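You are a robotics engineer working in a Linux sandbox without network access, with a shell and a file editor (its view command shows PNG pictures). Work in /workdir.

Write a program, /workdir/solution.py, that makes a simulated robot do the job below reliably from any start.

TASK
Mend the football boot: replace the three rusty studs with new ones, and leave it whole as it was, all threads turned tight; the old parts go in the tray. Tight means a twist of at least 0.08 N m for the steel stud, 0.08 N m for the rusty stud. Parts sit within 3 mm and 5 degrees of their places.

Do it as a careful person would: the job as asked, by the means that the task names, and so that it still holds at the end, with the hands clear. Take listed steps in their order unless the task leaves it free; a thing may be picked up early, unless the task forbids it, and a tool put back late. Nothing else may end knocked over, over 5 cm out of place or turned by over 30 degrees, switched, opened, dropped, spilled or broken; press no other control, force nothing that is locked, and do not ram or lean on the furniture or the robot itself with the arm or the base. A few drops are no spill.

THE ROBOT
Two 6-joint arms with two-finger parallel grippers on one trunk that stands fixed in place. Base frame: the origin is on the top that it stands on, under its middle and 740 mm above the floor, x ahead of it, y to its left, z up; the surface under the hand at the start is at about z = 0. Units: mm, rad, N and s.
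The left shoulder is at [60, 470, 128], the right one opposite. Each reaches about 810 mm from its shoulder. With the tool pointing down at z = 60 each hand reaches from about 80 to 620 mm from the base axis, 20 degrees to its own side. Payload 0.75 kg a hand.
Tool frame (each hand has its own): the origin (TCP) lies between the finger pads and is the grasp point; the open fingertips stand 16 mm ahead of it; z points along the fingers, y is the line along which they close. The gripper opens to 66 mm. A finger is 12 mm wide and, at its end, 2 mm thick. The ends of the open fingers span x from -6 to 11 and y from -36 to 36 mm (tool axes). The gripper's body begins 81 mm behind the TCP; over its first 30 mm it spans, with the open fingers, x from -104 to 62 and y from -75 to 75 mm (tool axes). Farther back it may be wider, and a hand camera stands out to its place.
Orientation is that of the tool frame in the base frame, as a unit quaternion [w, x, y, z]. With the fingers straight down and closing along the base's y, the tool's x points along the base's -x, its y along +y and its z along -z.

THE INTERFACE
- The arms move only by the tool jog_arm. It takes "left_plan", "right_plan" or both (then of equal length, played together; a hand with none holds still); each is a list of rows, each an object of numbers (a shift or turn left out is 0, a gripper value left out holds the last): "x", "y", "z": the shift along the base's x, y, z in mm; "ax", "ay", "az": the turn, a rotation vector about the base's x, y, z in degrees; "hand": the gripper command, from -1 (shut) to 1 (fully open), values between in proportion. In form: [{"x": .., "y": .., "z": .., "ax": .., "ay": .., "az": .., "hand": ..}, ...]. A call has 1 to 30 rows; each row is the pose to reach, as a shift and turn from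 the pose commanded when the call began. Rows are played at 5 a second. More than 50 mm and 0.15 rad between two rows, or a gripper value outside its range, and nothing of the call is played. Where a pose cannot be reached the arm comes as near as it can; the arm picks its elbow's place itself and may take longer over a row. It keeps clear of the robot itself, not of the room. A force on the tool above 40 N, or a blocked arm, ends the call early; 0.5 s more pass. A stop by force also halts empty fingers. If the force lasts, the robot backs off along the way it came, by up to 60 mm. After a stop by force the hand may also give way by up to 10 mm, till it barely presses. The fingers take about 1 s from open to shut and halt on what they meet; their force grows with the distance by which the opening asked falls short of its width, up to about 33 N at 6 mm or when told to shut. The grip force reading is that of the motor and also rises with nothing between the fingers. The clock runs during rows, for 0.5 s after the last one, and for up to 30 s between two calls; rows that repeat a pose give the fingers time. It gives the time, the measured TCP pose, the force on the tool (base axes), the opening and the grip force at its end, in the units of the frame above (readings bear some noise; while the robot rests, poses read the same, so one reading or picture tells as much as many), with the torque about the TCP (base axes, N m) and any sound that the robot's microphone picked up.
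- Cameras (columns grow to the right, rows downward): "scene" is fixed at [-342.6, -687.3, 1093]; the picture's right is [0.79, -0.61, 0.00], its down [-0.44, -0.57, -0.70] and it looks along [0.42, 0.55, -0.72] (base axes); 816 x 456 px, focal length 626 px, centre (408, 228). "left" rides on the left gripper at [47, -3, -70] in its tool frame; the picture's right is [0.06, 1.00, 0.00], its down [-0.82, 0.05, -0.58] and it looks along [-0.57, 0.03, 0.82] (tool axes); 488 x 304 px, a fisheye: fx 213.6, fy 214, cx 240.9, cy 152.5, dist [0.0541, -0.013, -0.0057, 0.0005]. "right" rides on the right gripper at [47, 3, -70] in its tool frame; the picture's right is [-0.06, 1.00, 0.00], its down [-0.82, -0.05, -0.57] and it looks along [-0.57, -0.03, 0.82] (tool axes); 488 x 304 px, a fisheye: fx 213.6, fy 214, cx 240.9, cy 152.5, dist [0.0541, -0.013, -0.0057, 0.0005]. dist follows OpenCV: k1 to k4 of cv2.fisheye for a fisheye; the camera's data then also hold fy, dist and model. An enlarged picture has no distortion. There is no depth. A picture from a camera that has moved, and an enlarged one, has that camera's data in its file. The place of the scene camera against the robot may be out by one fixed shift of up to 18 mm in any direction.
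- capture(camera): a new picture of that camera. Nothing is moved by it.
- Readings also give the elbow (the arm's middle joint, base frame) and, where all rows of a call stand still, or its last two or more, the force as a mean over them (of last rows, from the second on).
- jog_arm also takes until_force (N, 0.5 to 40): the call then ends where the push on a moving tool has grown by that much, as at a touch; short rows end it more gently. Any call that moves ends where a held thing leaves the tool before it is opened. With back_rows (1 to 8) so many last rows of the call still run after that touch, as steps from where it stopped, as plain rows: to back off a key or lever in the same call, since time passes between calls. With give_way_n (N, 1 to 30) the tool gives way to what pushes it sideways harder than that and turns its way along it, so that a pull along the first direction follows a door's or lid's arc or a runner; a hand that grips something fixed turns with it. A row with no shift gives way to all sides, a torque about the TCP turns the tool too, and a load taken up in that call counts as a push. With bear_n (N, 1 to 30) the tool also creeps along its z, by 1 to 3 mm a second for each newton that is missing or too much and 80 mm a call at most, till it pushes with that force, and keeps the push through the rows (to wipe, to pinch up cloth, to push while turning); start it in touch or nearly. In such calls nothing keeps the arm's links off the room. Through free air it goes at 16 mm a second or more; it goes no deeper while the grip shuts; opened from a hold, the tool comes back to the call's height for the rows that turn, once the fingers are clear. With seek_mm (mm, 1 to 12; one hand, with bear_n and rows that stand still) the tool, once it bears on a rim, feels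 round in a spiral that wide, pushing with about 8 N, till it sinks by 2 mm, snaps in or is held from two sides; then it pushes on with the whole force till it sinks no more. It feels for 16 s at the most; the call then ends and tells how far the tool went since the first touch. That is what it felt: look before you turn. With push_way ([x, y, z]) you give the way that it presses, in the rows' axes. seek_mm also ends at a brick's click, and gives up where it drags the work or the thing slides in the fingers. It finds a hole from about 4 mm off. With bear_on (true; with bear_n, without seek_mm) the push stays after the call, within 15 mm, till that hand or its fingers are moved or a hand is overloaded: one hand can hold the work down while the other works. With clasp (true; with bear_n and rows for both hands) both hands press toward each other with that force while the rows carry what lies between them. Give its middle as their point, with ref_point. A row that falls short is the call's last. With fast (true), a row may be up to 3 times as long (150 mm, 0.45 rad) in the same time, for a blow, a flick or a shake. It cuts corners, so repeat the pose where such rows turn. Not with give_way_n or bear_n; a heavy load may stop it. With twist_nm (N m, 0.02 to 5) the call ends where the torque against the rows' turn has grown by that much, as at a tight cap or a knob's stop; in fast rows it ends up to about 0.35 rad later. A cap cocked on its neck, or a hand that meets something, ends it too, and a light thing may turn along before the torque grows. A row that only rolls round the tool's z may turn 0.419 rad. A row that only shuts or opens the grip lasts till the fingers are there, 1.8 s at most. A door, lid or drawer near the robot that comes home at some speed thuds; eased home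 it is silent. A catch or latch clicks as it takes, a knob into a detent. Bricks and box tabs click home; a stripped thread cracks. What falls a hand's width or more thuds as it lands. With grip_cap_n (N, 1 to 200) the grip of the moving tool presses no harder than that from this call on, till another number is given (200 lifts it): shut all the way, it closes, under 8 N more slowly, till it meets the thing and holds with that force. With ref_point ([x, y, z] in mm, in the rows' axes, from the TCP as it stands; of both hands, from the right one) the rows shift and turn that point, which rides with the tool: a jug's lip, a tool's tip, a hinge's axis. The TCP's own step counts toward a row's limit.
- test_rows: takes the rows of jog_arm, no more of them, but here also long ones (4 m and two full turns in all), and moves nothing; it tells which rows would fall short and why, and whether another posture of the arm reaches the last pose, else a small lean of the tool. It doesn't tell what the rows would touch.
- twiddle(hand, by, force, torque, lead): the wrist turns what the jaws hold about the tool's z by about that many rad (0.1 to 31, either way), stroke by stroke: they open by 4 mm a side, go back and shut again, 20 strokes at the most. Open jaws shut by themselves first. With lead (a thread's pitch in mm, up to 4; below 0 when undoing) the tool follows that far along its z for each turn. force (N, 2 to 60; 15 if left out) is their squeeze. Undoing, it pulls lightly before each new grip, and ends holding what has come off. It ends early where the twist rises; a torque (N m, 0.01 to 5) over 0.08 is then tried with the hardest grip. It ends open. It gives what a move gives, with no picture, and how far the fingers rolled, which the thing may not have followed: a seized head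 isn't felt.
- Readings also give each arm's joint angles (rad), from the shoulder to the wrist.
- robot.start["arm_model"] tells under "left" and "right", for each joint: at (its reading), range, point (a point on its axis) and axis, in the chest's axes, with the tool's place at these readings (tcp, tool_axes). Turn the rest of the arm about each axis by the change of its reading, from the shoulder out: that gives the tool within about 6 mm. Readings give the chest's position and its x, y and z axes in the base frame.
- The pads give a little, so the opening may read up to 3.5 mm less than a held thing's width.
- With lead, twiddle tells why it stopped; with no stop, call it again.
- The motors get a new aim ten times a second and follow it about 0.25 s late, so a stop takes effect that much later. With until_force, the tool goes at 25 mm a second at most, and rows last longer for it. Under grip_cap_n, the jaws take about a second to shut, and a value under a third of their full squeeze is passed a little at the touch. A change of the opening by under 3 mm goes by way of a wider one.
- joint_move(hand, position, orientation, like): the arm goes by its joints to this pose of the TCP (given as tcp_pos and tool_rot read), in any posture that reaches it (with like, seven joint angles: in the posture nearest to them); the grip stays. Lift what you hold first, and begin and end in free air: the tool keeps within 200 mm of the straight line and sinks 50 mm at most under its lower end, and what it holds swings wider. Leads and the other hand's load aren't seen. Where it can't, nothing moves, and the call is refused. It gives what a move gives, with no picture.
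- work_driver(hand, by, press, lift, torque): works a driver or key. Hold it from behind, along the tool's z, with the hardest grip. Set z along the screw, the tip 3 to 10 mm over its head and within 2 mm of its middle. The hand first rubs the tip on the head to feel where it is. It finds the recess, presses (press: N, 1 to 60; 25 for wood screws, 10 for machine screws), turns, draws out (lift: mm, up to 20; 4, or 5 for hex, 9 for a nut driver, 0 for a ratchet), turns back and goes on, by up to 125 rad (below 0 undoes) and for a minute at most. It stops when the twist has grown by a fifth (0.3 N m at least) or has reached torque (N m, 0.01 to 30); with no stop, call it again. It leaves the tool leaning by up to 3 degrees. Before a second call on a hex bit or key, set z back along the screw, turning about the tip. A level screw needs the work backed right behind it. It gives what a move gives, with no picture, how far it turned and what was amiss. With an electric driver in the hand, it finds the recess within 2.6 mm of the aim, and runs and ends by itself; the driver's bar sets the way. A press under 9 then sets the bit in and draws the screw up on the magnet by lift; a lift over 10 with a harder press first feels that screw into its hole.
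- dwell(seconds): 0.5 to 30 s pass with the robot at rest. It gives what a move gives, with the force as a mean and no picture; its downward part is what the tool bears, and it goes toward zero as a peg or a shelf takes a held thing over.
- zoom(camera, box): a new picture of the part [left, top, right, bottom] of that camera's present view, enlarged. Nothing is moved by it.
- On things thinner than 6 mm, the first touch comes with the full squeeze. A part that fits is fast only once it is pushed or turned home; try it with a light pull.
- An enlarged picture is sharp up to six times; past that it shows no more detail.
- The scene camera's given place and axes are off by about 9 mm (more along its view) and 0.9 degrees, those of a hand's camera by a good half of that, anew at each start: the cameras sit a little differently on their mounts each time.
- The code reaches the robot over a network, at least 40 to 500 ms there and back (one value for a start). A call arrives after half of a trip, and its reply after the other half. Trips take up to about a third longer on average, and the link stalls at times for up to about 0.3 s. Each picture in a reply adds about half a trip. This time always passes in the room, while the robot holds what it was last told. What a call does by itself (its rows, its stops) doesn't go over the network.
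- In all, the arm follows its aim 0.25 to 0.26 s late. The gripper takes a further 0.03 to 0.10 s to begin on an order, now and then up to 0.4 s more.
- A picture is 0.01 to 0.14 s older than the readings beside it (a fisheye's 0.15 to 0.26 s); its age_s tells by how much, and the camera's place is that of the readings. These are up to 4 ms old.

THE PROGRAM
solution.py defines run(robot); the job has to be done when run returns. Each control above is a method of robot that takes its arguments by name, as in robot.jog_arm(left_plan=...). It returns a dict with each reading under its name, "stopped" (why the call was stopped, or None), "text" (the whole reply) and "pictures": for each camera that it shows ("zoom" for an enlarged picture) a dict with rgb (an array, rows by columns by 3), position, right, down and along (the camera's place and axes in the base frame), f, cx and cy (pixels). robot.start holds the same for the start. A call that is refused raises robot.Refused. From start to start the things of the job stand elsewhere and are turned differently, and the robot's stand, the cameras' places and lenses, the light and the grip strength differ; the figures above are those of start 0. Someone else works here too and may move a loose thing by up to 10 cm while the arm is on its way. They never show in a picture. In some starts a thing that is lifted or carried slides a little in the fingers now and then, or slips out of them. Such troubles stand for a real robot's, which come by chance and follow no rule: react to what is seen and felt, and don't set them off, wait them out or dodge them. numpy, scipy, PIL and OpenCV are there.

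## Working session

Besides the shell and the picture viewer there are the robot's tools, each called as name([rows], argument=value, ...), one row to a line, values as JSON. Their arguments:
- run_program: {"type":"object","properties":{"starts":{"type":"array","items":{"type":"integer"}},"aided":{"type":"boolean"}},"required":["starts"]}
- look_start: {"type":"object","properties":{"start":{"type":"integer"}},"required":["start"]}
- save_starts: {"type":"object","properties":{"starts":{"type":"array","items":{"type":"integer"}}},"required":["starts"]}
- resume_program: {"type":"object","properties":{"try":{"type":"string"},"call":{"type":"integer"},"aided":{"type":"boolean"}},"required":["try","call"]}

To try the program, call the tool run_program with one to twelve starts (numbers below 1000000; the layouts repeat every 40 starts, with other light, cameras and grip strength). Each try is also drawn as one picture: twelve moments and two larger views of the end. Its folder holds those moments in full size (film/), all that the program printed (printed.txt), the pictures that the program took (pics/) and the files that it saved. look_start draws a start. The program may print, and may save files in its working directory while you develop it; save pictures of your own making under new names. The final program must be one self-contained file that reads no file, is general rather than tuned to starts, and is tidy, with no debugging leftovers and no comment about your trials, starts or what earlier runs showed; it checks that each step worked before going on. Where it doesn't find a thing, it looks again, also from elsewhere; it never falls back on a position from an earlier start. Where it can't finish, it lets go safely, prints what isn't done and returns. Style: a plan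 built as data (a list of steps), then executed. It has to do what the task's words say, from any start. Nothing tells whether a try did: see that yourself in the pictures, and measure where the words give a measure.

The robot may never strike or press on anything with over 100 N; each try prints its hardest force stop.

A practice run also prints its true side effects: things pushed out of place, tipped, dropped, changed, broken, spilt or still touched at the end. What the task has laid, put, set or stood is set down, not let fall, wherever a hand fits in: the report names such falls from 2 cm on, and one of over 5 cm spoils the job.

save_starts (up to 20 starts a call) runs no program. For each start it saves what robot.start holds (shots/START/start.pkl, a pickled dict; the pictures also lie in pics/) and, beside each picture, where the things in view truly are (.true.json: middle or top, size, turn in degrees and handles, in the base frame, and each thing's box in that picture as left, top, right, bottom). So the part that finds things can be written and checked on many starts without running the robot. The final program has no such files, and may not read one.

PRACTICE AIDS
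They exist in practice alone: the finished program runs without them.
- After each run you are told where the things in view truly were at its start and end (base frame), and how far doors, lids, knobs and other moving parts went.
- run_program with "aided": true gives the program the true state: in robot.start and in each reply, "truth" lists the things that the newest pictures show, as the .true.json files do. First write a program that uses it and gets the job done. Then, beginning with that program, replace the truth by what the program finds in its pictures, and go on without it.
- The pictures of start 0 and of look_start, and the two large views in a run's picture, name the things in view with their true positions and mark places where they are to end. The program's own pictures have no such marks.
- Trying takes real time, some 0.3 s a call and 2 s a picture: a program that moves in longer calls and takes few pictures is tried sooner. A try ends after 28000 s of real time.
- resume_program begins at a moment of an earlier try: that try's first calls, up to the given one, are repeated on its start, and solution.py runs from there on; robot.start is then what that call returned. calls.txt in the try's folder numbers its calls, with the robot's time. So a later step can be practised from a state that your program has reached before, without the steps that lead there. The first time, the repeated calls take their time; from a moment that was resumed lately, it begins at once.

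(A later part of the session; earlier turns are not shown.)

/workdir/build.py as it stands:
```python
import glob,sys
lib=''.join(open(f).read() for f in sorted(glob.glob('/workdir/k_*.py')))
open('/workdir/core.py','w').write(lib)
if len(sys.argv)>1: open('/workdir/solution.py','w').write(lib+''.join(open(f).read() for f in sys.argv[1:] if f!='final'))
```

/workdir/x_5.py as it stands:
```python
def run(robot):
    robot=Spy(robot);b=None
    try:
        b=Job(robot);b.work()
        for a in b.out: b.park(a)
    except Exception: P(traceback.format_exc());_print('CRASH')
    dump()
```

```bash
cd /workdir && cat k_70_hands.py
```

```text
# ---------------------------------------------------------------------------------------------
# Handling studs.
# ---------------------------------------------------------------------------------------------

class Hands(Lookout):

    def holds_stud(self, arm):
        return 15.0 < arm.opening < 19.8

    def shut_on(self, arm, stud):
        arm.grip(0)
        if not self.holds_stud(arm):
            DBG('at', arm, 'gripped', arm.tool)
            if arm.opening < 15.0:
                self.lose(stud)
            raise Trouble("the fingers missed the stud")

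    def socket_fix(self, arm, socket):
        """Where the boot lies by the arm's reckoning, from a look at this socket and its surroundings."""
        _, boot = self.fix(arm, seat(socket) + rings([[85, 0]], 12))
        if boot is None:
            raise Trouble("the sole was not made out from near")
        return boot

    def see_held(self, arm, turned=False):
        """Finds how the stud sits in the fingers. It may have slid; it only turns there when it is pushed."""
        tool, hold = arm.tool, arm.hold
        if not self.holds_stud(arm):
            raise Trouble("the stud has slipped out of the fingers")
        shot = arm.look_at(apply(tool, apply(hold, STUD_MIDDLE * UP) + np.vstack([22 * np.eye(3), -22 * np.eye(3)])), 0)
        paints, band = Paints(shot, arm.table_tint, 1.5), pose(place=apply(hold, STUD_BAND * UP))
        guesses = [tool @ band @ pose(turn([0, slant, 0])) @ inv(band) @ hold for slant in (range(-30, 31, 5) if turned else [0])]
        sure, frame = find_stud(shot, paints.rust if arm.stud.rusty else paints.grey, guesses, 5, tool[:3, :3],
                                (3, 0.5, 3, 0.2, 6 if turned else 0.2, 0.2), None)
        DBG('held', arm, shot, sure, frame)
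        if sure > 0.55:
            arm.hold = inv(tool) @ frame
        elif turned:
            raise Trouble("the stud in the fingers was not made out")
        else:
            self.see_held(arm, True)

    def see_loose(self, arm, stud):
        """The frame of a stud that the open fingers are about to take, by the arm's reckoning."""
        if stud.socket is not None:
            return self.room.standing_in(stud.socket, boot=self.socket_fix(arm, stud.socket))
        middle = pose(place=stud.middle)
        guesses = [middle @ pose(turn([0, 0, yaw])) @ inv(middle) @ stud.frame for yaw in range(-20, 21, 10)]
        sure, frame = self.close_look(arm, stud.middle, stud.rusty, 12, guesses, None)
        if sure < SURE:
            self.lose(stud)
            raise Trouble("a stud is not where it was")
        stud.frame = frame
        return frame

    def lose(self, stud):
        if stud in self.room.studs:
            self.room.studs.remove(stud)
        self.last_seen = stud.middle

    def lift_off(self, arm, stud, frame):
        """Tries the gripped stud with a light pull, and lifts it if it is free."""
        low = arm.tool
        arm.slide(shifted(low, 9 * UP), 3)
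        DBG('at', arm, 'pulled', low)
        if arm.tool[2, 3] < low[2, 3] + 5 or not self.holds_stud(arm):
            arm.take_aim()
            return False
        self.room.studs.remove(stud)
        arm.stud, arm.hold = stud, inv(low) @ frame
        stud.socket, stud.threaded = None, False
        arm.slide(shifted(low, HOVER * UP), 10)
        self.see_held(arm)
        return True

    def let_go(self, arm):
        """Opens the fingers without pushing the stud aside, and draws them back."""
        arm.take_aim()
        arm.grip(OPENING)
        arm.stud = arm.hold = None
        DBG('at', arm, 'released', arm.tool)
        arm.slide(backed_off(arm.tool), 10)

    def come_to_grip(self, arm, stud, tool, opening):
        """Sets the open fingers about a loose stud. Returns its frame by the arm's reckoning.

        The tool's pose is shunned until the caller has done what it came for.
        """
        if stud not in self.room.studs:
            raise Trouble("a stud is not where it was")
        hold = inv(tool) @ stud.frame
        self.room.shunned.append((arm, tool))
        arm.grip(opening)
        self.travel(arm, arm.joints_for(backed_off(tool)))
        tool = lined_up(tool, hold, self.see_loose(arm, stud))
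        arm.slide(backed_off(tool, 22), 10)
        frame = self.see_loose(arm, stud)
        arm.ease_in(lined_up(tool, hold, frame))
        return frame

    def pick(self, arm, stud, slant):
        """Picks a loose stud off the table or out of a socket."""
        tool = cheapest(*reaches(self.room, arm, stud.frame, hold_at(slant)[None], stud))
        frame = self.come_to_grip(arm, stud, tool, OPENING)
        self.shut_on(arm, stud)
        if not self.lift_off(arm, stud, frame):
            stud.threaded = stud.socket is not None
            raise Trouble("the stud did not come along")
        self.room.shunned.pop()

    def drag(self, arm, stud, tool, move):
        """Pinches a stud that has no room for a good grip, and drags it into the open."""
        self.come_to_grip(arm, stud, tool, PINCH_OPENING)
        self.lose(stud)
        low = arm.tool
        try:
            arm.grip(0, grip_cap_n=10)
            DBG('at', arm, 'pinched', low)
            if arm.opening > 4:
                self.last_seen = self.last_seen + move[:3]
                arm.slide(shifted(low, DRAG_HEIGHT * UP), 3)
                arm.slide(shifted(moved_by(low, move), DRAG_HEIGHT * UP), 5, until_force=15)
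                DBG('at', arm, 'dragged', moved_by(low, move))
                arm.slide(shifted(arm.tool, (low[2, 3] - arm.tool[2, 3]) * UP), 3)
        finally:
            arm.take_aim()
            arm.grip(PINCH_OPENING, grip_cap_n=200)
        arm.slide(backed_off(arm.tool), 10)

    def stands_fast(self, arm):
        """Whether the held stud stays put when it is pushed down and to three sides."""
        middle, places = arm.tool, []
        for push in rings([[4, -3]], 3):
            arm.slide(shifted(middle, push))
            places.append((arm.tool @ arm.hold)[:3, 3])
            if norm(np.ptp(places, axis=0)) > 1.8:
                break
        DBG('yield', arm, np.ptp(places, axis=0))
        return norm(np.ptp(places, axis=0)) <= 1.8

    def put_in(self, arm, socket):
        """Stands the held stud in a socket, on the start of its thread."""
        room, stud = self.room, arm.stud
        tool = cheapest(*reaches(room, arm, room.standing_in(socket), arm.hold[None]))
        room.shunned.append((arm, tool))
        self.travel(arm, arm.joints_for(shifted(tool, HOVER * UP)))
        for attempt in range(4):
            for height in (14, 4):
                self.see_held(arm, attempt > 0 and height > 4)
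                place = room.standing_in(socket, boot=self.socket_fix(arm, socket))
                tool = lined_up(arm.tool, arm.hold, shifted(place, height * UP))
                arm.slide(tool, 10)
            arm.settle(tool, 1.0, 4, arm.hold[:3, 3])
            DBG('at', arm, 'above', tool)
            arm.slide(shifted(tool, -6.5 * UP), 2)
            DBG('at', arm, 'pressed', shifted(tool, -4 * UP))
            fast = self.stands_fast(arm)
            off = apply(inv(place), (arm.tool @ arm.hold)[:3, 3])
            DBG('off', arm, off)
            if fast and norm(off[:2]) < 4 and self.holds_stud(arm):
                stud.frame, stud.socket = room.standing_in(socket), socket
                room.studs.append(stud)
                room.shunned.pop()
                return self.let_go(arm)
            arm.take_aim()
            arm.slide(shifted(arm.tool, HOVER * UP), 10)
        raise Trouble("the stud does not find the hole")

    def come_to_lay(self, arm, places):
        """Carries the held stud to just above the best of these places; returns the tool's pose with the stud down."""
        self.see_held(arm)
        tool = cheapest(*layings(self.room, arm, arm.hold, places))
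        self.travel(arm, arm.joints_for(shifted(tool, HOVER * UP)))
        return tool

    def set_down(self, arm, tool):
        """Lowers the held stud till it touches, lets go and looks where it has come to rest."""
        arm.slide(shifted(tool, 10 * UP), 10)
        for _ in range(3):
            arm.slide(shifted(tool, -8 * UP), 3, until_force=4)
            DBG('at', arm, 'laid', tool)
            if arm.tool[2, 3] < tool[2, 3] + 6:
                break
        self.last_seen = (arm.tool @ arm.hold)[:3, 3]
        self.let_go(arm)
        self.look_down_at(arm, self.last_seen, 260)

    def lay_in_tray(self, arm):
        room, before = self.room, self.seen_in_tray
        self.look_down_at(arm, room.tray[:3, 3], 330)
        tool = self.come_to_lay(arm, apply(room.tray, TRAY_PLACES))
        if not self.tray_is_there(arm):
            self.last_seen, room.tray, self.sureness["tray"] = room.tray[:3, 3], None, 0.0
            raise Trouble("the tray is not where it was")
        self.set_down(arm, tool)
        if self.seen_in_tray <= before:
            raise Trouble("the stud does not show in the tray")

    def lay_aside(self, arm):
        """Sets the held stud down on an open part of the table, to be gripped anew."""
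        places = np.array([[x, -arm.chain.sign * y, 0] for x in range(120, 421, 50) for y in range(0, 401, 50)], float)
        self.set_down(arm, self.come_to_lay(arm, places[self.room.distance(places + STUD_MIDDLE * UP) > 45]))

    def come_to_turn(self, arm, socket, last_joint):
        """Sets the open fingers about a socket's stud, from straight above."""
        room = self.room
        arm.grip(OPENING)
        self.travel(arm, arm.joints_for(backed_off(turning_pose(arm, room.standing_in(socket, 0), last_joint))))
        tool = turning_pose(arm, room.standing_in(socket, 0, self.socket_fix(arm, socket)), last_joint)
        arm.slide(backed_off(tool, 22))
        arm.ease_in(tool)
        return tool

    def unscrew(self, arm, socket):
        """Turns a stud out and lifts it off."""
        stud = self.room.stud_in(socket)
        tool = self.come_to_turn(arm, socket, arm.chain.sign * STROKE / 2)
        sure_strokes, stud.tight = 6 * stud.tight, False
        for stroke in range(12):
            self.shut_on(arm, stud)
            arm.roll(-STROKE)
            if stroke >= sure_strokes and self.lift_off(arm, stud, lined_under(arm.tool, tool)):
                return
            arm.grip(OPENING)
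            arm.roll(STROKE)
            arm.settle(tool, 1.5)
        raise Trouble("the stud does not come out")

    def height_of(self, arm, socket):
        """How far a stud stands out of its socket, as seen from near."""
        home = self.room.standing_in(socket, 0, self.socket_fix(arm, socket))
        shot = arm.look_at(apply(home, STUD_MIDDLE * UP + 24 * np.vstack([np.eye(3), -np.eye(3)])), 0)
        fits = [fit_stud(shot, shifted(home, height * UP), np.eye(3), (0.2, 0.2, 2, 0.1, 0.1, 0.1), with_shank=False)
                for height in (0, 2.5, 5)]
        frame, share = max(fits, key=lambda fit: fit[1])
        DBG('stud', arm, shot, share, frame)
        DBG('height', arm, apply(inv(home), frame[:3, 3]))
        return apply(inv(home), frame[:3, 3])[2] if share > 0.5 else np.nan

    def screw_in(self, arm, socket):
        """Turns a stud home and tight."""
        stud, start = self.room.stud_in(socket), -arm.chain.sign * STROKE / 2
        tool = self.come_to_turn(arm, socket, start)
        stud.threaded, seated = True, False
        for _ in range(14):
            self.shut_on(arm, stud)
            if seated:
                arm.roll(1.0, 0.1)
            else:
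                arm.slide(shifted(arm.tool, -2 * UP))
                stopped = not arm.roll(STROKE, twist_nm=0.15)
            twist = -arm.moment @ arm.tool[:3, 2]
            DBG('rolled', arm, tool, twist)
            arm.take_aim()
            arm.grip(OPENING)
            if seated and twist > 0.13:
                break
            seated = not seated and (stopped or twist > 0.12)
            arm.roll(arm.chain.sign * (start - arm.joints[5]))
            arm.settle(tool, 1.5)
        else:
            raise Trouble("the stud does not get tight")
        arm.slide(backed_off(arm.tool), 10)
        if not self.height_of(arm, socket) < 1.5:
            raise Trouble("the stud is not home")
        stud.tight, stud.frame = True, self.room.standing_in(socket, 0)


def lined_under(tool, turning):
    """The frame of a stud that stands loose in its socket under the turning tool."""
    return pose(place=np.r_[apply(tool, [0, 0, TIP])[:2], turning[2, 3] - TIP - TURNING_HEIGHT + THREAD_LENGTH])
```

```bash
cd /workdir && cat k_80_plan.py k_90_job.py; python3 build.py x_dbg.py x_5.py
```

```text
# ---------------------------------------------------------------------------------------------
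# The plan: a list of steps, each a verb of Hands with its arguments.
# ---------------------------------------------------------------------------------------------

class Planner:
    """Finds the cheapest way to take the old studs to the tray and new ones to the sockets.

    Where one arm cannot do it all, it stands the stud in a bare socket and the other arm goes on.
    Costs are tables with a row for each arm and a column for each of SLANTS; a last column is for a stud now held.
    """

    TRAY, HANDOVER, AWKWARD, LEFT_UNDONE = "tray", 6.0, 18.0, 1000.0

    def __init__(self, room, arms):
        self.arms = arms
        self.open = [k for k in range(len(SOCKETS)) if not (room.stud_in(k) and room.stud_in(k).done)]
        self.studs = [stud for stud in room.studs + [arm.stud for arm in arms] if stud and not stud.done]
        self.free = frozenset(room.bare_sockets())
        self.room = full = copy.copy(room)
        full.studs = [stud for stud in room.studs if stud.socket not in self.open]
        full.studs += [Stud(room.standing_in(k), False, k) for k in self.open]
        self.costs, self.turning = {}, {}
        for k in self.open:
            self.costs[k] = self.gripping(full.stud_in(k))
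            self.turning[k] = np.array([cost_of(full, arm, turning_pose(arm, room.standing_in(k, 0), np.linspace(-1, 1, 13) * STROKE / 2),
                                                full.stud_in(k)).max() for arm in arms])
        self.costs[self.TRAY] = np.array([[np.inf if room.tray is None else
                                           layings(full, arm, HOLDS[0], apply(room.tray, TRAY_PLACES))[1].min()] for arm in arms])
        for stud in self.studs:
            self.costs[stud] = self.first_grip(stud)

    def gripping(self, stud, frame=None):
        frame = stud.frame if frame is None else frame
        holds = [np.concatenate([HOLDS, [HOLDS[0] if arm.hold is None else arm.hold]]) for arm in self.arms]
        return np.array([reaches(self.room, arm, frame, some, stud)[1].min(axis=1) for arm, some in zip(self.arms, holds)])

    def first_grip(self, stud):
        cost, holder = np.full((len(self.arms), len(SLANTS) + 1), np.inf), self.holder(stud)
        if holder is not None:
            cost[self.arms.index(holder), -1] = 0 if stud.rusty or holds_squarely(holder.hold) else np.inf
        elif stud.threaded:
            cost[:, 0] = self.turning[stud.socket]
        else:
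            cost[:, :-1] = (self.gripping(stud) if stud.socket is None else self.costs[stud.socket])[:, :-1]
        return cost

    def holder(self, stud):
        return next((arm for arm in self.arms if arm.stud is stud), None)

    def leg(self, stud, source, goal):
        """Carries a stud from where it is, or from a socket, to a socket or the tray."""
        cost = self.costs[source] + self.costs[goal]
        if source is not stud:
            cost[:, -1] = np.inf
        row, column = np.unravel_index(cost.argmin(), cost.shape)
        arm = self.arms[row]
        steps = [("lay_in_tray", arm) if goal == self.TRAY else ("put_in", arm, goal)]
        if source is stud and stud.threaded:
            steps.insert(0, ("unscrew", arm, stud.socket))
        elif column < len(SLANTS):
            steps.insert(0, ("pick", arm, stud, SLANTS[column]))
        return cost.min() + self.HANDOVER, steps

    def route(self, stud, goal, free):
        """The cost and the steps of the best way for one stud, by way of any of the free sockets."""
        routes = [(0.0, [])] if goal == stud.socket else []
        for count in range(3):
            for between in itertools.permutations(free, count):
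                stops = (stud, *between, goal)
                costs, steps = zip(*(self.leg(stud, a, b) for a, b in zip(stops, stops[1:])))
                routes.append((sum(costs), sum(steps, [])))
        cost, steps = min(routes, key=lambda route: route[0])
        if goal == self.TRAY:
            return cost, steps
        return cost + self.turning[goal].min(), steps + [("screw_in", self.arms[self.turning[goal].argmin()], goal)]

    def best(self, studs, free):
        """The cost and the steps of the best order: a held stud first, then the old ones, then the new ones."""
        first = [stud for stud in studs if self.holder(stud)] or [stud for stud in studs if stud.rusty] or studs
        plans = [] if first else [(self.LEFT_UNDONE * len(free), [])]
        for stud in first:
            others, sockets = [other for other in studs if other is not stud], free | {stud.socket} - {None}
            for goal in [self.TRAY] if stud.rusty else sockets:
                cost, steps = self.route(stud, goal, sockets - {goal})
                if np.isfinite(cost):
                    more_cost, more_steps = self.best(others, sockets - {goal})
                    plans.append((cost + more_cost, steps + more_steps))
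            if not plans:
                more_cost, more_steps = self.best(others, free)
                plans.append((self.LEFT_UNDONE + more_cost, [("lay_aside", self.holder(stud))] if self.holder(stud) else more_steps))
        return min(plans, key=lambda plan: plan[0])

    def first_leg(self, stud, grips):
        """What the cheapest way on costs for a loose stud, given the costs of gripping it."""
        goals = [self.TRAY, *self.free] if stud.rusty else self.open
        return min((grips + self.costs[goal])[:, :-1].min() for goal in goals) + self.HANDOVER

    def dragging(self, stud):
        """The step that drags a loose stud to a better place, if it needs that and there is one."""
        least, steps = min(self.first_leg(stud, self.costs[stud]), self.LEFT_UNDONE), []
        if least > self.AWKWARD:
            (cost, tool), arm = min(((best_pinch(self.room, arm, stud), arm) for arm in self.arms), key=lambda entry: entry[0][0])
            moves, costs = drags(self.room, arm, stud, tool) if np.isfinite(cost) else ([], [])
            for move, more in zip(moves[:8], costs):
                after = self.first_leg(stud, self.gripping(stud, moved_by(tool, move) @ inv(tool) @ stud.frame))
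                if (cost + more) / 2 + min(after, 50) < least:
                    least, steps = (cost + more) / 2 + min(after, 50), [("drag", arm, stud, tool, move)]
        return steps

    def steps(self):
        if self.open and not any(map(self.holder, self.studs)):
            for steps in map(self.dragging, (stud for stud in self.studs if stud.socket is None)):
                if steps:
                    return steps
        return self.best(self.studs, self.free)[1]


# ---------------------------------------------------------------------------------------------
# The job.
# ---------------------------------------------------------------------------------------------

OPENING_STEPS = [("ready",), ("find_boot",), ("learn_arms",), ("survey",)]
MOST_PLANS = 25


class Job(Hands):

    def execute(self, steps):
        for verb, *arguments in steps:
            DBG('step', self.arms[0], self, verb, arguments)
            getattr(self, verb)(*arguments)

    def back_out(self):
        """After a mishap: notes a stud that is gone from the fingers, and takes the hands out of tight places."""
        for arm in self.out:
            arm.take_aim()
            if arm.stud is not None and not self.holds_stud(arm):
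                self.last_seen = apply(arm.tool, TIP * UP)
                arm.stud = arm.hold = None
            if arm.stud is None and arm.opening < OPENING - 2:
                arm.grip(OPENING)
            if self.room.clearance(arm, arm.joints[None], arm.opening, load=arm.hold)[0] < 20:
                arm.slide(backed_off(arm.tool, HOVER) if arm.stud is None else shifted(arm.tool, HOVER * UP), 10)

    def missing(self):
        """How many old and how many new studs are not accounted for."""
        studs = [stud for stud in self.room.studs + [arm.stud for arm in self.arms] if stud is not None]
        old = self.seen_in_tray + sum(stud.rusty and not stud.in_tray for stud in studs)
        return max(0, self.old_count - old), max(0, len(SOCKETS) - sum(not stud.rusty for stud in studs))

    def search(self):
        """Looks over the table, first near the place of the last mishap, till all that is needed has been found."""
        places = np.array([[x, y, 0] for x in (110, 250, 390) for y in range(-480, 361, 140)], float)
        places = np.vstack([self.last_seen * [1, 1, 0], places])
        for place in places[np.argsort(norm(places - places[0]))]:
            if self.room.tray is not None and not any(self.missing()):
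                return
            for arm in sorted(self.arms, key=lambda arm: norm(arm.chain.shoulder - place) - 150 * (arm in self.out)):
                if self.look_down_at(arm, place, 330):
                    break

    def work(self):
        self.execute(OPENING_STEPS)
        self.old_count = sum(stud.rusty for stud in self.room.studs)
        self.last_seen = self.room.boot[:3, 3]
        self.carry_on()

    def carry_on(self):
        for _ in range(MOST_PLANS):
            try:
                self.search()
                plan = Planner(self.room, self.arms).steps()
                DBG('plan', self.arms[0], plan)
                if not plan:
                    return
                self.execute(plan)
            except Trouble as trouble:
                print("Trouble:", trouble)
                DBG('TROUBLE', self.arms[0], trouble)
                self.back_out()
```

run_program(starts=[1,13,31,26,32,36], aided=true)

```text
start 1: the program ran to its end; ended at 1208 s after 676 calls; force stops 0; side effects: none; picture: runs/033_start1/film.png
truly, at the start (base frame, mm): steel stud middle [219.0, 60.0, 164.0], turned -90.0 degrees; steel stud middle [165.0, -383.0, 10.0], turned 77.0 degrees; steel stud middle [224.0, -223.0, 13.0], turned 12.0 degrees; steel stud middle [268.0, -75.0, 164.0], turned -90.0 degrees; steel stud middle [218.0, -130.0, 164.0], turned -90.0 degrees; steel stud middle [125.0, -188.0, 13.0], turned 91.0 degrees; rusty stud middle [261.0, 60.0, 164.0], turned -90.0 degrees; rusty stud middle [213.0, -75.0, 164.0], turned -90.0 degrees; rusty stud middle [267.0, -130.0, 164.0], turned -90.0 degrees; scrap tray top [221.0, 183.0, 4.0], turned 6.0 degrees; leaflet middle [465.0, -217.0, 133.0], turned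 -88.0 degrees; tray middle [221.0, 183.0, 14.0], turned 6.0 degrees
truly, at the end (base frame, mm): steel stud middle [219.0, 60.0, 164.0], turned -90.0 degrees; steel stud middle [261.0, 60.0, 164.0], turned 48.0 degrees; steel stud middle [267.0, -130.0, 164.0], turned -72.0 degrees; steel stud middle [268.0, -75.0, 164.0], turned -90.0 degrees; steel stud middle [218.0, -130.0, 164.0], turned -90.0 degrees; steel stud middle [213.0, -75.0, 164.0], turned -79.0 degrees; rusty stud middle [203.0, 198.0, 17.0], turned -10.0 degrees; scrap tray top [221.0, 184.0, 4.0], turned 6.0 degrees; leaflet middle [465.0, -217.0, 133.0], turned -88.0 degrees; tray middle [221.0, 184.0, 14.0], turned 6.0 degrees
Trouble: a stud is not where it was
Trouble: the fingers do not get to the stud

start 13: the program ran to its end; ended at 1067 s after 616 calls; force stops 0; side effects: none; picture: runs/033_start13/film.png
truly, at the start (base frame, mm): steel stud middle [219.0, 60.0, 164.0], turned -90.0 degrees; steel stud middle [306.0, 62.0, 13.0], turned -128.0 degrees; steel stud middle [184.0, -218.0, 13.0], turned -60.0 degrees; steel stud middle [268.0, -75.0, 164.0], turned -90.0 degrees; steel stud middle [218.0, -130.0, 164.0], turned -90.0 degrees; steel stud middle [139.0, -359.0, 13.0], turned 115.0 degrees; rusty stud middle [261.0, 60.0, 164.0], turned -90.0 degrees; rusty stud middle [213.0, -75.0, 164.0], turned -90.0 degrees; rusty stud middle [267.0, -130.0, 164.0], turned -90.0 degrees; scrap tray top [173.0, 245.0, 4.0], turned -112.0 degrees; leaflet middle [461.0, -205.0, 133.0], turned -73.0 degrees; tray middle [173.0, 245.0, 14.0], turned -112.0 degrees
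truly, at the end (base frame, mm): steel stud middle [219.0, 60.0, 164.0], turned -90.0 degrees; steel stud middle [261.0, 60.0, 164.0], turned 82.0 degrees; steel stud middle [213.0, -75.0, 164.0], turned -149.0 degrees; steel stud middle [268.0, -75.0, 164.0], turned -90.0 degrees; steel stud middle [218.0, -130.0, 164.0], turned -90.0 degrees; steel stud middle [267.0, -130.0, 164.0], turned 129.0 degrees; rusty stud middle [184.0, 264.0, 14.0], turned -28.0 degrees; rusty stud middle [155.0, 241.0, 14.0], turned -21.0 degrees; rusty stud middle [198.0, 216.0, 13.0], turned -115.0 degrees; scrap tray top [173.0, 245.0, 4.0], turned -112.0 degrees; leaflet middle [461.0, -205.0, 133.0], turned -73.0 degrees; tray middle [173.0, 245.0, 14.0], turned -112.0 degrees
Trouble: the fingers do not get to the stud

start 31: the program ran to its end; ended at 1036 s after 583 calls; force stops 0; side effects: none; picture: runs/033_start31/film.png
truly, at the start (base frame, mm): steel stud middle [219.0, 160.0, 164.0], turned -90.0 degrees; steel stud middle [143.0, -116.0, 13.0], turned -62.0 degrees; steel stud middle [295.0, -110.0, 9.0], turned -178.0 degrees; steel stud middle [268.0, 25.0, 164.0], turned -90.0 degrees; steel stud middle [218.0, -30.0, 164.0], turned -90.0 degrees; steel stud middle [345.0, 6.0, 13.0], turned 35.0 degrees; rusty stud middle [261.0, 160.0, 164.0], turned -90.0 degrees; rusty stud middle [213.0, 25.0, 164.0], turned -90.0 degrees; rusty stud middle [267.0, -30.0, 164.0], turned -90.0 degrees; scrap tray top [355.0, 321.0, 4.0], turned -68.0 degrees; tray middle [355.0, 321.0, 14.0], turned -68.0 degrees
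truly, at the end (base frame, mm): steel stud middle [219.0, 160.0, 164.0], turned -90.0 degrees; steel stud middle [213.0, 25.0, 164.0], turned 16.0 degrees; steel stud middle [267.0, -30.0, 164.0], turned -166.0 degrees; steel stud middle [268.0, 25.0, 164.0], turned -90.0 degrees; steel stud middle [218.0, -30.0, 164.0], turned -90.0 degrees; steel stud middle [261.0, 160.0, 164.0], turned -124.0 degrees; rusty stud middle [343.0, 351.0, 17.0], turned -10.0 degrees; rusty stud middle [354.0, 321.0, 17.0], turned -97.0 degrees; rusty stud middle [367.0, 287.0, 17.0], turned -1.0 degrees; scrap tray top [355.0, 321.0, 4.0], turned -68.0 degrees; tray middle [355.0, 321.0, 14.0], turned -68.0 degrees
Trouble: the stud did not come along
Trouble: the fingers do not get to the stud

start 26: the program ran to its end; ended at 885 s after 553 calls; force stops 0; side effects: none; picture: runs/033_start26/film.png
truly, at the start (base frame, mm): steel stud middle [269.0, 210.0, 164.0], turned -90.0 degrees; steel stud middle [413.0, 111.0, 13.0], turned -178.0 degrees; steel stud middle [352.0, -57.0, 13.0], turned -29.0 degrees; steel stud middle [318.0, 75.0, 164.0], turned -90.0 degrees; steel stud middle [268.0, 20.0, 164.0], turned -90.0 degrees; steel stud middle [282.0, -72.0, 13.0], turned 145.0 degrees; rusty stud middle [311.0, 210.0, 164.0], turned -90.0 degrees; rusty stud middle [263.0, 75.0, 164.0], turned -90.0 degrees; rusty stud middle [317.0, 20.0, 164.0], turned -90.0 degrees; scrap tray top [314.0, 324.0, 4.0], turned -12.0 degrees; tray middle [314.0, 324.0, 14.0], turned -12.0 degrees
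truly, at the end (base frame, mm): steel stud middle [269.0, 210.0, 164.0], turned -90.0 degrees; steel stud middle [317.0, 20.0, 164.0], turned -6.0 degrees; steel stud middle [263.0, 75.0, 164.0], turned -44.0 degrees; steel stud middle [318.0, 75.0, 164.0], turned -90.0 degrees; steel stud middle [268.0, 20.0, 164.0], turned -90.0 degrees; steel stud middle [311.0, 210.0, 164.0], turned -79.0 degrees; rusty stud middle [280.0, 332.0, 17.0], turned 51.0 degrees; rusty stud middle [345.0, 322.0, 17.0], turned -118.0 degrees; rusty stud middle [313.0, 326.0, 17.0], turned -26.0 degrees; scrap tray top [314.0, 324.0, 4.0], turned -12.0 degrees; tray middle [314.0, 324.0, 14.0], turned -12.0 degrees
Trouble: a stud is not where it was

start 32: the program ran to its end; ended at 860 s after 545 calls; force stops 0; side effects: none; picture: runs/033_start32/film.png
truly, at the start (base frame, mm): steel stud middle [269.0, 160.0, 164.0], turned -90.0 degrees; steel stud middle [281.0, -118.0, 13.0], turned 20.0 degrees; steel stud middle [407.0, -193.0, 10.0], turned 62.0 degrees; steel stud middle [318.0, 25.0, 164.0], turned -90.0 degrees; steel stud middle [268.0, -30.0, 164.0], turned -90.0 degrees; steel stud middle [194.0, -180.0, 13.0], turned 17.0 degrees; rusty stud middle [311.0, 160.0, 164.0], turned -90.0 degrees; rusty stud middle [263.0, 25.0, 164.0], turned -90.0 degrees; rusty stud middle [317.0, -30.0, 164.0], turned -90.0 degrees; scrap tray top [131.0, 142.0, 4.0], turned 94.0 degrees; tray middle [131.0, 142.0, 14.0], turned 94.0 degrees; leaflet middle [573.0, -275.0, 133.0], turned -77.0 degrees
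truly, at the end (base frame, mm): steel stud middle [269.0, 160.0, 164.0], turned -90.0 degrees; steel stud middle [317.0, -30.0, 164.0], turned 9.0 degrees; steel stud middle [263.0, 25.0, 164.0], turned 121.0 degrees; steel stud middle [318.0, 25.0, 164.0], turned -90.0 degrees; steel stud middle [268.0, -30.0, 164.0], turned -90.0 degrees; steel stud middle [311.0, 160.0, 164.0], turned -80.0 degrees; rusty stud middle [126.0, 176.0, 17.0], turned -33.0 degrees; rusty stud middle [128.0, 146.0, 17.0], turned -105.0 degrees; rusty stud middle [139.0, 99.0, 14.0], turned 6.0 degrees; scrap tray top [131.0, 141.0, 4.0], turned 94.0 degrees; leaflet middle [573.0, -275.0, 133.0], turned -77.0 degrees

start 36: the program ran to its end; ended at 953 s after 583 calls; force stops 1, the hardest at 40 N; side effects: none; picture: runs/033_start36/film.png
truly, at the start (base frame, mm): steel stud middle [169.0, 110.0, 164.0], turned -90.0 degrees; steel stud middle [233.0, -172.0, 13.0], turned -26.0 degrees; steel stud middle [63.0, -227.0, 13.0], turned 30.0 degrees; steel stud middle [218.0, -25.0, 164.0], turned -90.0 degrees; steel stud middle [168.0, -80.0, 164.0], turned -90.0 degrees; steel stud middle [186.0, -384.0, 13.0], turned -122.0 degrees; rusty stud middle [211.0, 110.0, 164.0], turned -90.0 degrees; rusty stud middle [163.0, -25.0, 164.0], turned -90.0 degrees; rusty stud middle [217.0, -80.0, 164.0], turned -90.0 degrees; scrap tray top [247.0, 306.0, 4.0], turned -76.0 degrees; leaflet middle [388.0, -263.0, 133.0], turned -92.0 degrees; tray middle [247.0, 306.0, 14.0], turned -76.0 degrees
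truly, at the end (base frame, mm): steel stud middle [169.0, 110.0, 164.0], turned -90.0 degrees; steel stud middle [211.0, 110.0, 164.0], turned 76.0 degrees; steel stud middle [163.0, -25.0, 164.0], turned -35.0 degrees; steel stud middle [218.0, -25.0, 164.0], turned -90.0 degrees; steel stud middle [168.0, -80.0, 164.0], turned -90.0 degrees; steel stud middle [217.0, -80.0, 164.0], turned -142.0 degrees; rusty stud middle [257.0, 276.0, 17.0], turned -175.0 degrees; rusty stud middle [250.0, 307.0, 17.0], turned 121.0 degrees; rusty stud middle [242.0, 339.0, 17.0], turned 56.0 degrees; scrap tray top [247.0, 305.0, 4.0], turned -76.0 degrees; leaflet middle [388.0, -263.0, 133.0], turned -92.0 degrees; tray middle [247.0, 305.0, 14.0], turned -76.0 degrees
Trouble: the right arm was stopped: stopped in row 11 (right hand): the held thing left the tool; the commanded pose is now the measured one
Trouble: the right arm was stopped: stopped in row 4 (right hand): the force on the tool passed its limit at 40 N (the readings are from after the stop); the commanded pose is now the measured one
```

```bash
cd /workdir; for s in 1 13 31 26 32 36; do echo "#### $s"; grep -e ===== -e TROUBLE -e '   !' runs/033_start$s/log.txt | cut -c1-170; done
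```

```text
#### 1
===== 0 t0 r step ready
===== 8 t8 r step find_boot
===== 11 t18 r step learn_arms
===== 30 t66 r step survey
===== 51 t98 r step drag r [ 167. -382.   10.] T[-0.4 -0.1 -0.9] [ 76.4 -91.4   0.   -0.    0.   70.7]
===== 74 t143 r step unscrew r 2
===== 117 t242 r step put_in r 2
===== 132 t262 r step pick l [209. -75. 169.] -10
===== 144 t283 r step lay_in_tray l
===== 158 t306 r step unscrew r 1
===== 204 t400 r step put_in r 2
===== 234 t437 r step pick l [209. -75. 169.] -10
===== 254 t466 r step lay_in_tray l
===== 270 t489 r step unscrew l 5
===== 318 t589 r step lay_in_tray l
===== 336 t609 r step pick r [ 124. -188.   14.] 0
341 t625 r TROUBLE a stud is not where it was
===== 346 t632 r step pick r [ 223. -221.   14.] -10
364 t667 r TROUBLE the fingers do not get to the stud
===== 366 t669 r step drag r [ 220. -223.   14.] T[ 0.1  0.4 -0.9] [-81.9  -3.4   0.    0.   -0.  -12. ]
===== 386 t710 r step pick r [ 244. -488.   10.] -68
===== 404 t740 r step put_in r 5
===== 422 t763 r step screw_in l 5
===== 483 t876 r step pick r [ 178. -197.    9.] -78
===== 502 t907 r step put_in r 2
===== 521 t933 r step screw_in r 2
===== 581 t1040 r step pick r [ 141. -224.   13.] 0
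===== 594 t1062 r step put_in r 1
===== 612 t1085 r step screw_in r 1
#### 13
===== 0 t0 r step ready
===== 10 t12 r step find_boot
===== 14 t23 r step learn_arms
===== 34 t73 r step survey
===== 56 t105 r step drag l [301.  60.  14.] T[-0.4 -0.1 -0.9] [87.1 85.3  0.  -0.  -0.   1.4]
===== 80 t153 r step unscrew r 2
===== 125 t252 r step put_in r 2
===== 139 t270 r step pick l [213. -74. 169.] 10
155 t293 r TROUBLE the fingers do not get to the stud
===== 157 t296 r step unscrew l 5
===== 195 t380 r step lay_in_tray l
===== 211 t407 r step pick l [213. -74. 169.] -10
===== 231 t437 r step lay_in_tray l
===== 247 t458 r step unscrew r 1
===== 292 t547 r step put_in r 2
===== 307 t567 r step pick l [213. -74. 169.] -10
===== 322 t590 r step lay_in_tray l
===== 341 t615 r step pick r [ 186. -214.   14.] 0
===== 353 t640 r step put_in r 2
===== 368 t663 r step screw_in r 2
===== 428 t766 r step pick r [ 143. -355.   12.] -10
===== 438 t780 r step put_in r 1
===== 452 t796 r step screw_in r 1
===== 516 t905 r step pick l [392. 151.  14.] 0
===== 536 t933 r step put_in l 5
===== 551 t955 r step screw_in l 5
#### 31
===== 0 t0 r step ready
===== 8 t7 r step find_boot
===== 11 t17 r step learn_arms
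===== 29 t58 r step survey
===== 54 t96 r step unscrew l 2
===== 98 t198 r step lay_in_tray l
===== 112 t219 r step unscrew r 1
===== 161 t313 r step put_in r 2
===== 179 t337 r step pick l [208.  21. 169.] 0
192 t358 r TROUBLE the stud did not come along
===== 195 t362 r step unscrew l 2
===== 208 t389 r step lay_in_tray l
===== 226 t409 r step unscrew l 5
===== 264 t498 r step lay_in_tray l
===== 282 t519 r step pick l [342.   2.  13.] 0
===== 295 t540 r step put_in l 5
===== 311 t559 r step screw_in l 5
===== 373 t670 r step pick r [ 290. -112.   11.] -78
380 t683 r TROUBLE the fingers do not get to the stud
===== 382 t686 r step drag r [ 290. -114.   11.] T[-0.2  0.  -1. ] [42.2 -6.8  0.  -0.  -0.  -2.3]
===== 399 t722 r step pick r [ 137. -118.   13.] 0
===== 410 t745 r step put_in r 2
===== 425 t765 r step screw_in r 2
===== 491 t876 r step pick r [ 333. -121.   11.] -78
===== 502 t896 r step put_in r 1
===== 517 t914 r step screw_in r 1
#### 26
===== 0 t0 r step ready
===== 8 t6 r step find_boot
===== 11 t14 r step learn_arms
===== 31 t60 r step survey
===== 53 t96 r step drag l [283. -68.  14.] T[ 0.3  0.1 -1. ] [-99.3  34.3   0.   -0.    0.  -48.8]
===== 75 t146 r step unscrew l 1
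===== 121 t228 r step lay_in_tray l
===== 135 t245 r step unscrew l 2
===== 180 t330 r step lay_in_tray l
===== 197 t348 r step unscrew l 5
===== 236 t424 r step lay_in_tray l
===== 256 t449 r step pick l [411. 114.  14.] 0
===== 271 t468 r step put_in l 1
===== 286 t485 r step screw_in l 1
===== 353 t587 r step pick r [349. -51.  11.] -78
357 t598 r TROUBLE a stud is not where it was
===== 363 t606 r step pick l [184. -42.  15.] 0
===== 377 t633 r step put_in l 5
===== 394 t652 r step screw_in l 5
===== 454 t744 r step pick r [351. -53.  14.] -20
===== 469 t761 r step put_in r 2
===== 484 t776 r step screw_in l 2
#### 32
===== 0 t0 r step ready
===== 8 t7 r step find_boot
===== 11 t16 r step learn_arms
===== 32 t61 r step survey
===== 56 t95 r step drag r [ 403. -190.   10.] T[-0.  0. -1.] [ 10.7 -99.6  -0.   -0.    0.  -64.7]
===== 73 t132 r step unscrew l 2
===== 119 t227 r step lay_in_tray l
===== 133 t243 r step unscrew r 1
===== 178 t325 r step lay_in_tray r
===== 196 t348 r step unscrew l 5
===== 241 t435 r step lay_in_tray l
===== 259 t451 r step pick l [ 189. -176.   13.] -20
===== 272 t467 r step put_in l 5
===== 287 t483 r step screw_in l 5
===== 348 t577 r step pick r [ 280. -113.   16.] -20
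===== 362 t594 r step put_in r 1
===== 380 t611 r step screw_in r 1
===== 449 t717 r step pick r [ 411. -300.   10.] -78
===== 463 t732 r step put_in r 2
===== 478 t749 r step screw_in l 2
#### 36
===== 0 t0 r step ready
===== 8 t7 r step find_boot
===== 11 t17 r step learn_arms
===== 31 t62 r step survey
===== 54 t95 r step unscrew l 2
===== 100 t192 r step lay_in_tray l
===== 114 t213 r step unscrew r 1
===== 165 t306 r step put_in r 2
===== 179 t322 r step pick l [168. -22. 169.] 0
===== 190 t340 r step lay_in_tray l
===== 207 t362 r step unscrew l 5
===== 249 t448 r step lay_in_tray l
===== 268 t470 r step pick r [ 239. -168.   14.] -10
===== 282 t490 r step put_in r 1
   ! 283 jog_arm stopped in row 11 (right hand): the held thing left the tool; the commanded pose is now the measured one []
284 t494 r TROUBLE the right arm was stopped: stopped in row 11 (right hand): the held thing left the tool; the commanded pose is now the measured one
===== 291 t501 r step pick r [  68. -222.   12.] 0
===== 302 t522 r step put_in r 2
===== 317 t539 r step screw_in l 2
===== 386 t650 r step pick r [ 189. -379.   14.] -10
===== 401 t669 r step put_in r 1
===== 418 t687 r step screw_in r 1
===== 480 t790 r step pick r [ 57. -88.  10.] -68
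===== 492 t805 r step put_in r 5
   ! 494 jog_arm stopped in row 4 (right hand): the force on the tool passed its limit at 40 N (the readings are from after the stop); the commanded pose is now the measu
495 t810 r TROUBLE the right arm was stopped: stopped in row 4 (right hand): the force on the tool passed its limit at 40 N (the readings are from after the stop); the co
===== 497 t812 r step put_in r 5
===== 513 t834 r step screw_in l 5
```

View /workdir/runs/033_start1/film.png

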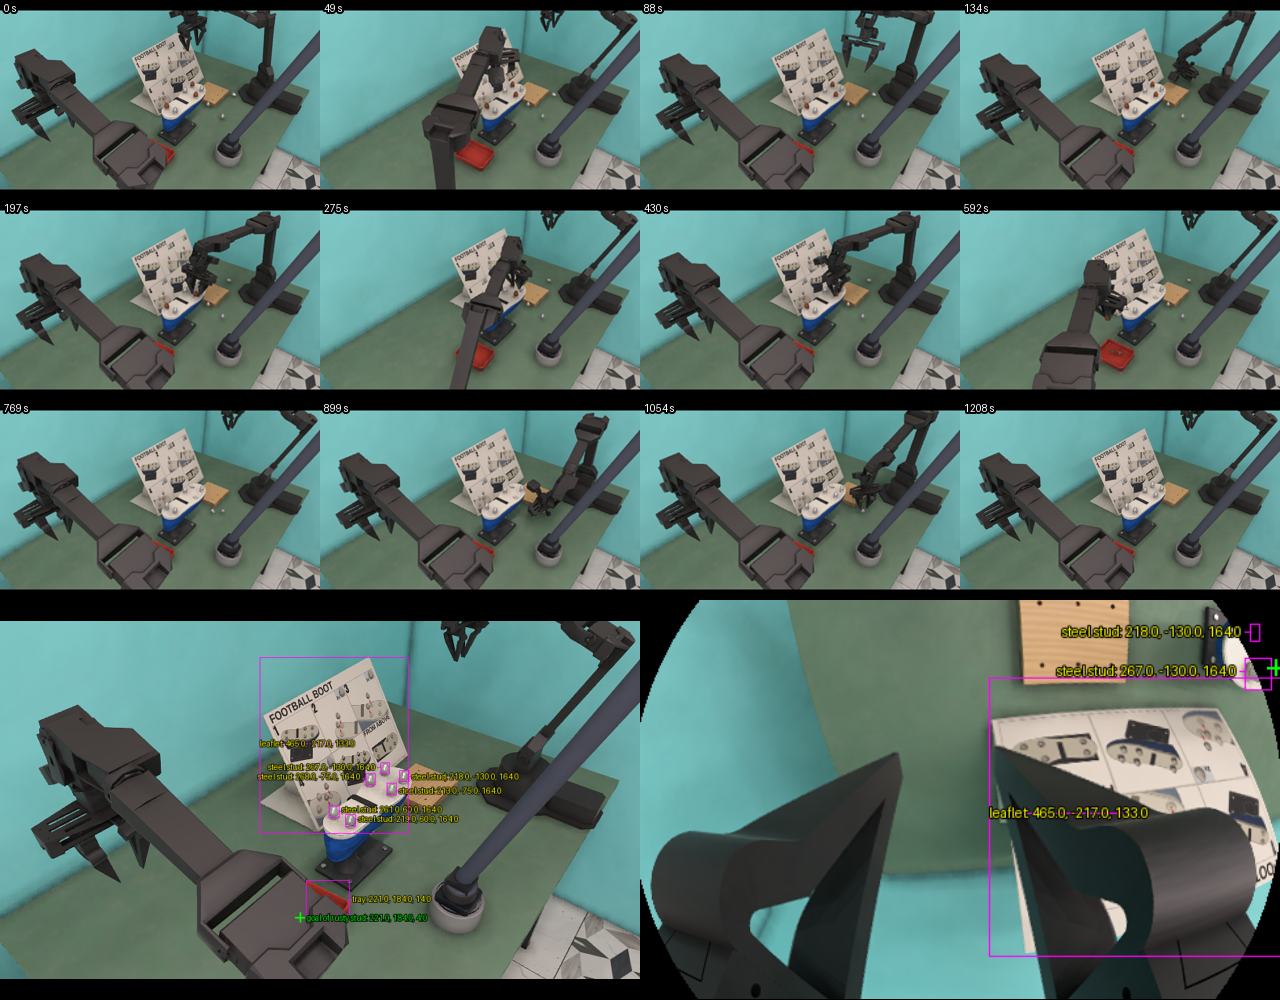

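```bash
cd /workdir && cat lg.sh; W=210 ./lg.sh 033_start1 325 390
```

```text
#!/bin/bash
# lg.sh run from to [filter-out]
awk -v a=$2 -v b=$3 '{n=($1=="=====")?$2:($1=="!")?$2:$1; if(n+0==n) cur=n; if(cur>=a&&cur<=b) print}' runs/$1/log.txt | grep -v -e "box block" -e "^ *! [0-9]* [a-z_]*  *..stops so far"  -e "box tray 0.00" ${4:+-e "$4"} | sed 's/  */ /g; s/\] \[[0-9]*\.[0-9]*, .*\]$/]/; s/\.0\([],)]\)/\1/g; s/q7 [^ ]* //' | cut -c1-${W:-175}
325 t598 l wide #70
325 t598 l traycheck 180 4 54 0
328 t604 l at laid [-0. -0.1 -0.4] w 18.0 F [ 0.3 -0.3 -0.6] Mz 0.02 [('r', [203, 199, 17], -10, 1)]
330 t606 l at released [0. 0. 0.] w 32.4 F [-0.4 0.1 -1.5] Mz 0.01 [('r', [203, 198, 17], -10, 0)]
333 t609 l wide #71
333 t609 l box tray 0.83 [214.1 184.4 0.3]
334 t609 l stud #72 0.89 [205.7 167.2 12.8] tilt 90.0 [('r', [211, 167, 14], 146, 90)]
335 t609 l stud #73 0.84 [234.7 179.9 13.3] tilt 114.0 [('r', [241, 180, 14], -144, 114)]
336 t609 l stud #74 0.86 [196.4 198. 16.7] tilt 0.0 [('r', [203, 198, 17], -10, 0)]
===== 336 t609 r step pick r [ 124. -188. 14.] 0
341 t625 r stud #75 0.10 [ 129.2 -182.2 14. ] tilt 0.1 []
341 t625 r TROUBLE a stud is not where it was
345 t632 r wide #76
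346 t632 r stud #77 0.91 [ 178.3 -196.6 9.5] tilt 114.0 [('s', [183, -196, 10], 78, 114)]
346 t632 r plan pick r [ 223. -221. 14.] -10; put_in r 5; screw_in l 5; pick r [ 244. -488. 10.] -68; put_in r 1; screw_in r 1; pick r [ 178. -197. 9.] -78; put_in r 2; screw_in r 2
===== 346 t632 r step pick r [ 223. -221. 14.] -10
351 t651 r stud #78 0.95 [ 220.3 -223. 14.3] tilt 0.0 [('s', [224, -223, 13], 12, 0)]
353 t653 r stud #79 0.96 [ 220.2 -223.1 14.2] tilt 0.0 [('s', [224, -223, 13], 12, 0)]
364 t667 r at eased in [1.2 2.7 1.8] w 31.0 F [ 5.6 11.1 2.3] Mz 0.16 [('s', [224, -223, 13], 12, 0)]
364 t667 r TROUBLE the fingers do not get to the stud
366 t669 r plan drag r [ 220. -223. 14.] T[ 0.1 0.4 -0.9] [-81.9 -3.4 0. 0. -0. -12. ]
===== 366 t669 r step drag r [ 220. -223. 14.] T[ 0.1 0.4 -0.9] [-81.9 -3.4 0. 0. -0. -12. ]
370 t687 r stud #80 0.66 [ 220. -223.9 13.3] tilt 0.1 [('s', [224, -223, 13], 12, 0)]
372 t689 r stud #81 0.67 [ 220.4 -224.1 13.4] tilt 0.1 [('s', [224, -223, 13], 12, 0)]
376 t694 r at eased in [0.7 0.3 0.4] w 34.7 F [ 0.9 1.5 -0.2] Mz -0.04 [('s', [224, -223, 13], 12, 0)]
377 t696 r at pinched [ 0.7 -0.8 -0.3] w 17.6 F [1.5 0.1 0. ] Mz 0.03 [('s', [226, -224, 13], 12, 3)]
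379 t702 r at dragged [0.8 0.3 3.4] w 17.6 F [ 1.4 2.5 -1.1] Mz -0.01 [('s', [145, -226, 17], 0, 3)]
385 t710 r wide #82
386 t710 r stud #83 0.96 [ 140.6 -224.4 13.3] tilt 0.0 [('s', [144, -224, 13], 1, 0)]
386 t710 r plan pick r [ 244. -488. 10.] -68; put_in r 5; screw_in l 5; pick r [ 178. -197. 9.] -78; put_in r 2; screw_in r 2; pick r [ 141. -224. 13.] 0; put_in r 1; screw_in r 1
===== 386 t710 r step pick r [ 244. -488. 10.] -68
389 t722 r stud #84 0.91 [ 245.5 -485.9 9.5] tilt 89.9 [('s', [247, -486, 9], 148, 90)]
```

```bash
cd /workdir && W=210 ./lg.sh 033_start13 139 157; echo; W=210 ./lg.sh 033_start31 170 208;echo; W=210 ./lg.sh 033_start31 373 399
```

```text
===== 139 t270 r step pick l [213. -74. 169.] 10
144 t281 l fix #35 0.84 [-0.5 0.5 -0.1 -0.1 0. 0. ]
146 t283 l fix #36 0.83 [ 0.2 0.3 -0.1 -0.1 0.3 0. ]
155 t293 l at eased in [ 0.2 0.5 -4.4] w 32.5 F [ 1.5 -5.8 1.4] Mz 0.03 [('r', [213, -75, 169], -147, 0)]
155 t293 r TROUBLE the fingers do not get to the stud
157 t296 r plan unscrew l 5; lay_in_tray l; pick l [213. -74. 169.] -10; lay_in_tray l; unscrew r 1; put_in r 2; pick l [ 268. -128. 164.] -10; lay_in_tray l; pick r [ 186. -214. 14.] 0; put_in r 2; screw_in r 
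===== 157 t296 r step unscrew l 5

172 t328 r at above [0.3 0.1 0.9] w 17.3 F [1.4 1.8 0.8] Mz -0.01 [('r', [213, 26, 174], 132, 1)]
173 t330 r at pressed [ 0.2 -0.5 0.2] w 17.3 F [1.8 2.4 4.3] Mz -0.01 [('r', [213, 25, 169], 132, 0)]
176 t333 r yield [0.1 0.2 0.1]
176 t333 r off [ 0.4 -0.3 0.2]
178 t335 r at released [0. 0. 0.] w 32.2 F [0. 2. 0.6] Mz 0.05 [('r', [213, 25, 169], 132, 0)]
===== 179 t337 r step pick l [208. 21. 169.] 0
184 t348 l fix #37 0.90 [ 0.3 -0.5 0. 0.1 0.4 0.2]
186 t350 l fix #38 0.90 [-0.1 -0.2 0.3 0.1 0.4 0.1]
189 t354 l at eased in [-0.2 -0.3 0.6] w 32.5 F [ 0. 2.6 -1.4] Mz 0.03 [('r', [213, 25, 169], 132, 0)]
191 t357 l at pulled [-0.2 0.1 0.3] w 17.6 F [ -0.4 -0.6 -18.9] Mz -0.03 [('r', [213, 25, 169], 128, 0)]
192 t358 r TROUBLE the stud did not come along
195 t362 r plan unscrew l 2; lay_in_tray l; unscrew l 5; lay_in_tray l; pick l [342. 2. 13.] 0; put_in l 5; screw_in l 5; pick r [ 290. -112. 11.] -78; put_in r 1; screw_in r 1; pick r [ 137. -118. 13.] 0; put_
===== 195 t362 r step unscrew l 2
199 t376 l fix #39 0.88 [ 0.1 0.1 0.2 -0. 0.2 -0.1]
203 t382 l at eased in [-0.4 -0.6 0.4] w 32.5 F [-0.3 0.9 -1.3] Mz 0.01 [('r', [213, 25, 169], 128, 0)]
206 t388 l at pulled [0.1 0.3 7.4] w 17.7 F [-0.8 1.5 -1.6] Mz 0.01 [('r', [213, 25, 176], -18, 1)]
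208 t389 l held #40 0.81 [207.5 21.6 198.1] tilt 0.0 band [ 3.9 0.2 14.3] slant 1.1 side 0.9 [('r', [213, 25, 199], -18, 1)]
===== 208 t389 r step lay_in_tray l

373 t670 l stud #70 0.90 [255.8 156.3 163.9] tilt 0.2 [('s', [261, 160, 164], -124, 0)]
373 t670 l height [-0.2 -0.1 -0.1]
===== 373 t670 r step pick r [ 290. -112. 11.] -78
377 t679 r stud #71 0.93 [ 290.4 -114.2 10.5] tilt 89.9 [('s', [295, -110, 9], -178, 90)]
379 t681 r stud #72 0.95 [ 290.3 -114.1 10.6] tilt 89.9 [('s', [295, -110, 9], -178, 90)]
380 t683 r at eased in [3.7 0.9 4.7] w 32.2 F [4.5 5. 1.9] Mz 0.00 [('s', [295, -110, 9], -178, 90)]
380 t683 r TROUBLE the fingers do not get to the stud
382 t686 r plan drag r [ 290. -114. 11.] T[-0.2 0. -1. ] [42.2 -6.8 0. -0. -0. -2.3]
===== 382 t686 r step drag r [ 290. -114. 11.] T[-0.2 0. -1. ] [42.2 -6.8 0. -0. -0. -2.3]
386 t702 r stud #73 0.92 [ 290.5 -115.2 10.6] tilt 89.8 [('s', [295, -110, 9], -178, 90)]
388 t704 r stud #74 0.93 [ 290.4 -115.1 10.4] tilt 89.8 [('s', [295, -110, 9], -178, 90)]
389 t706 r at eased in [ 0.7 0.2 -0.3] w 34.5 F [0.8 0.3 1.4] Mz -0.02 [('s', [295, -110, 9], -178, 90)]
390 t708 r at pinched [-1.2 0.1 -1.4] w 18.4 F [1. 1.2 3.8] Mz 0.00 [('s', [295, -110, 9], -179, 90)]
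392 t712 r at dragged [-0.7 -1.1 1.7] w 18.3 F [-3.2 -3.4 -0.4] Mz 0.03 [('s', [338, -119, 13], 179, 90)]
398 t722 r wide #75
399 t722 r stud #76 0.92 [ 332.8 -121. 11.1] tilt 90.0 [('s', [338, -119, 9], 177, 90)]
399 t722 r plan pick r [ 137. -118. 13.] 0; put_in r 2; screw_in r 2; pick r [ 333. -121. 11.] -78; put_in r 1; screw_in r 1
===== 399 t722 r step pick r [ 137. -118. 13.] 0
```

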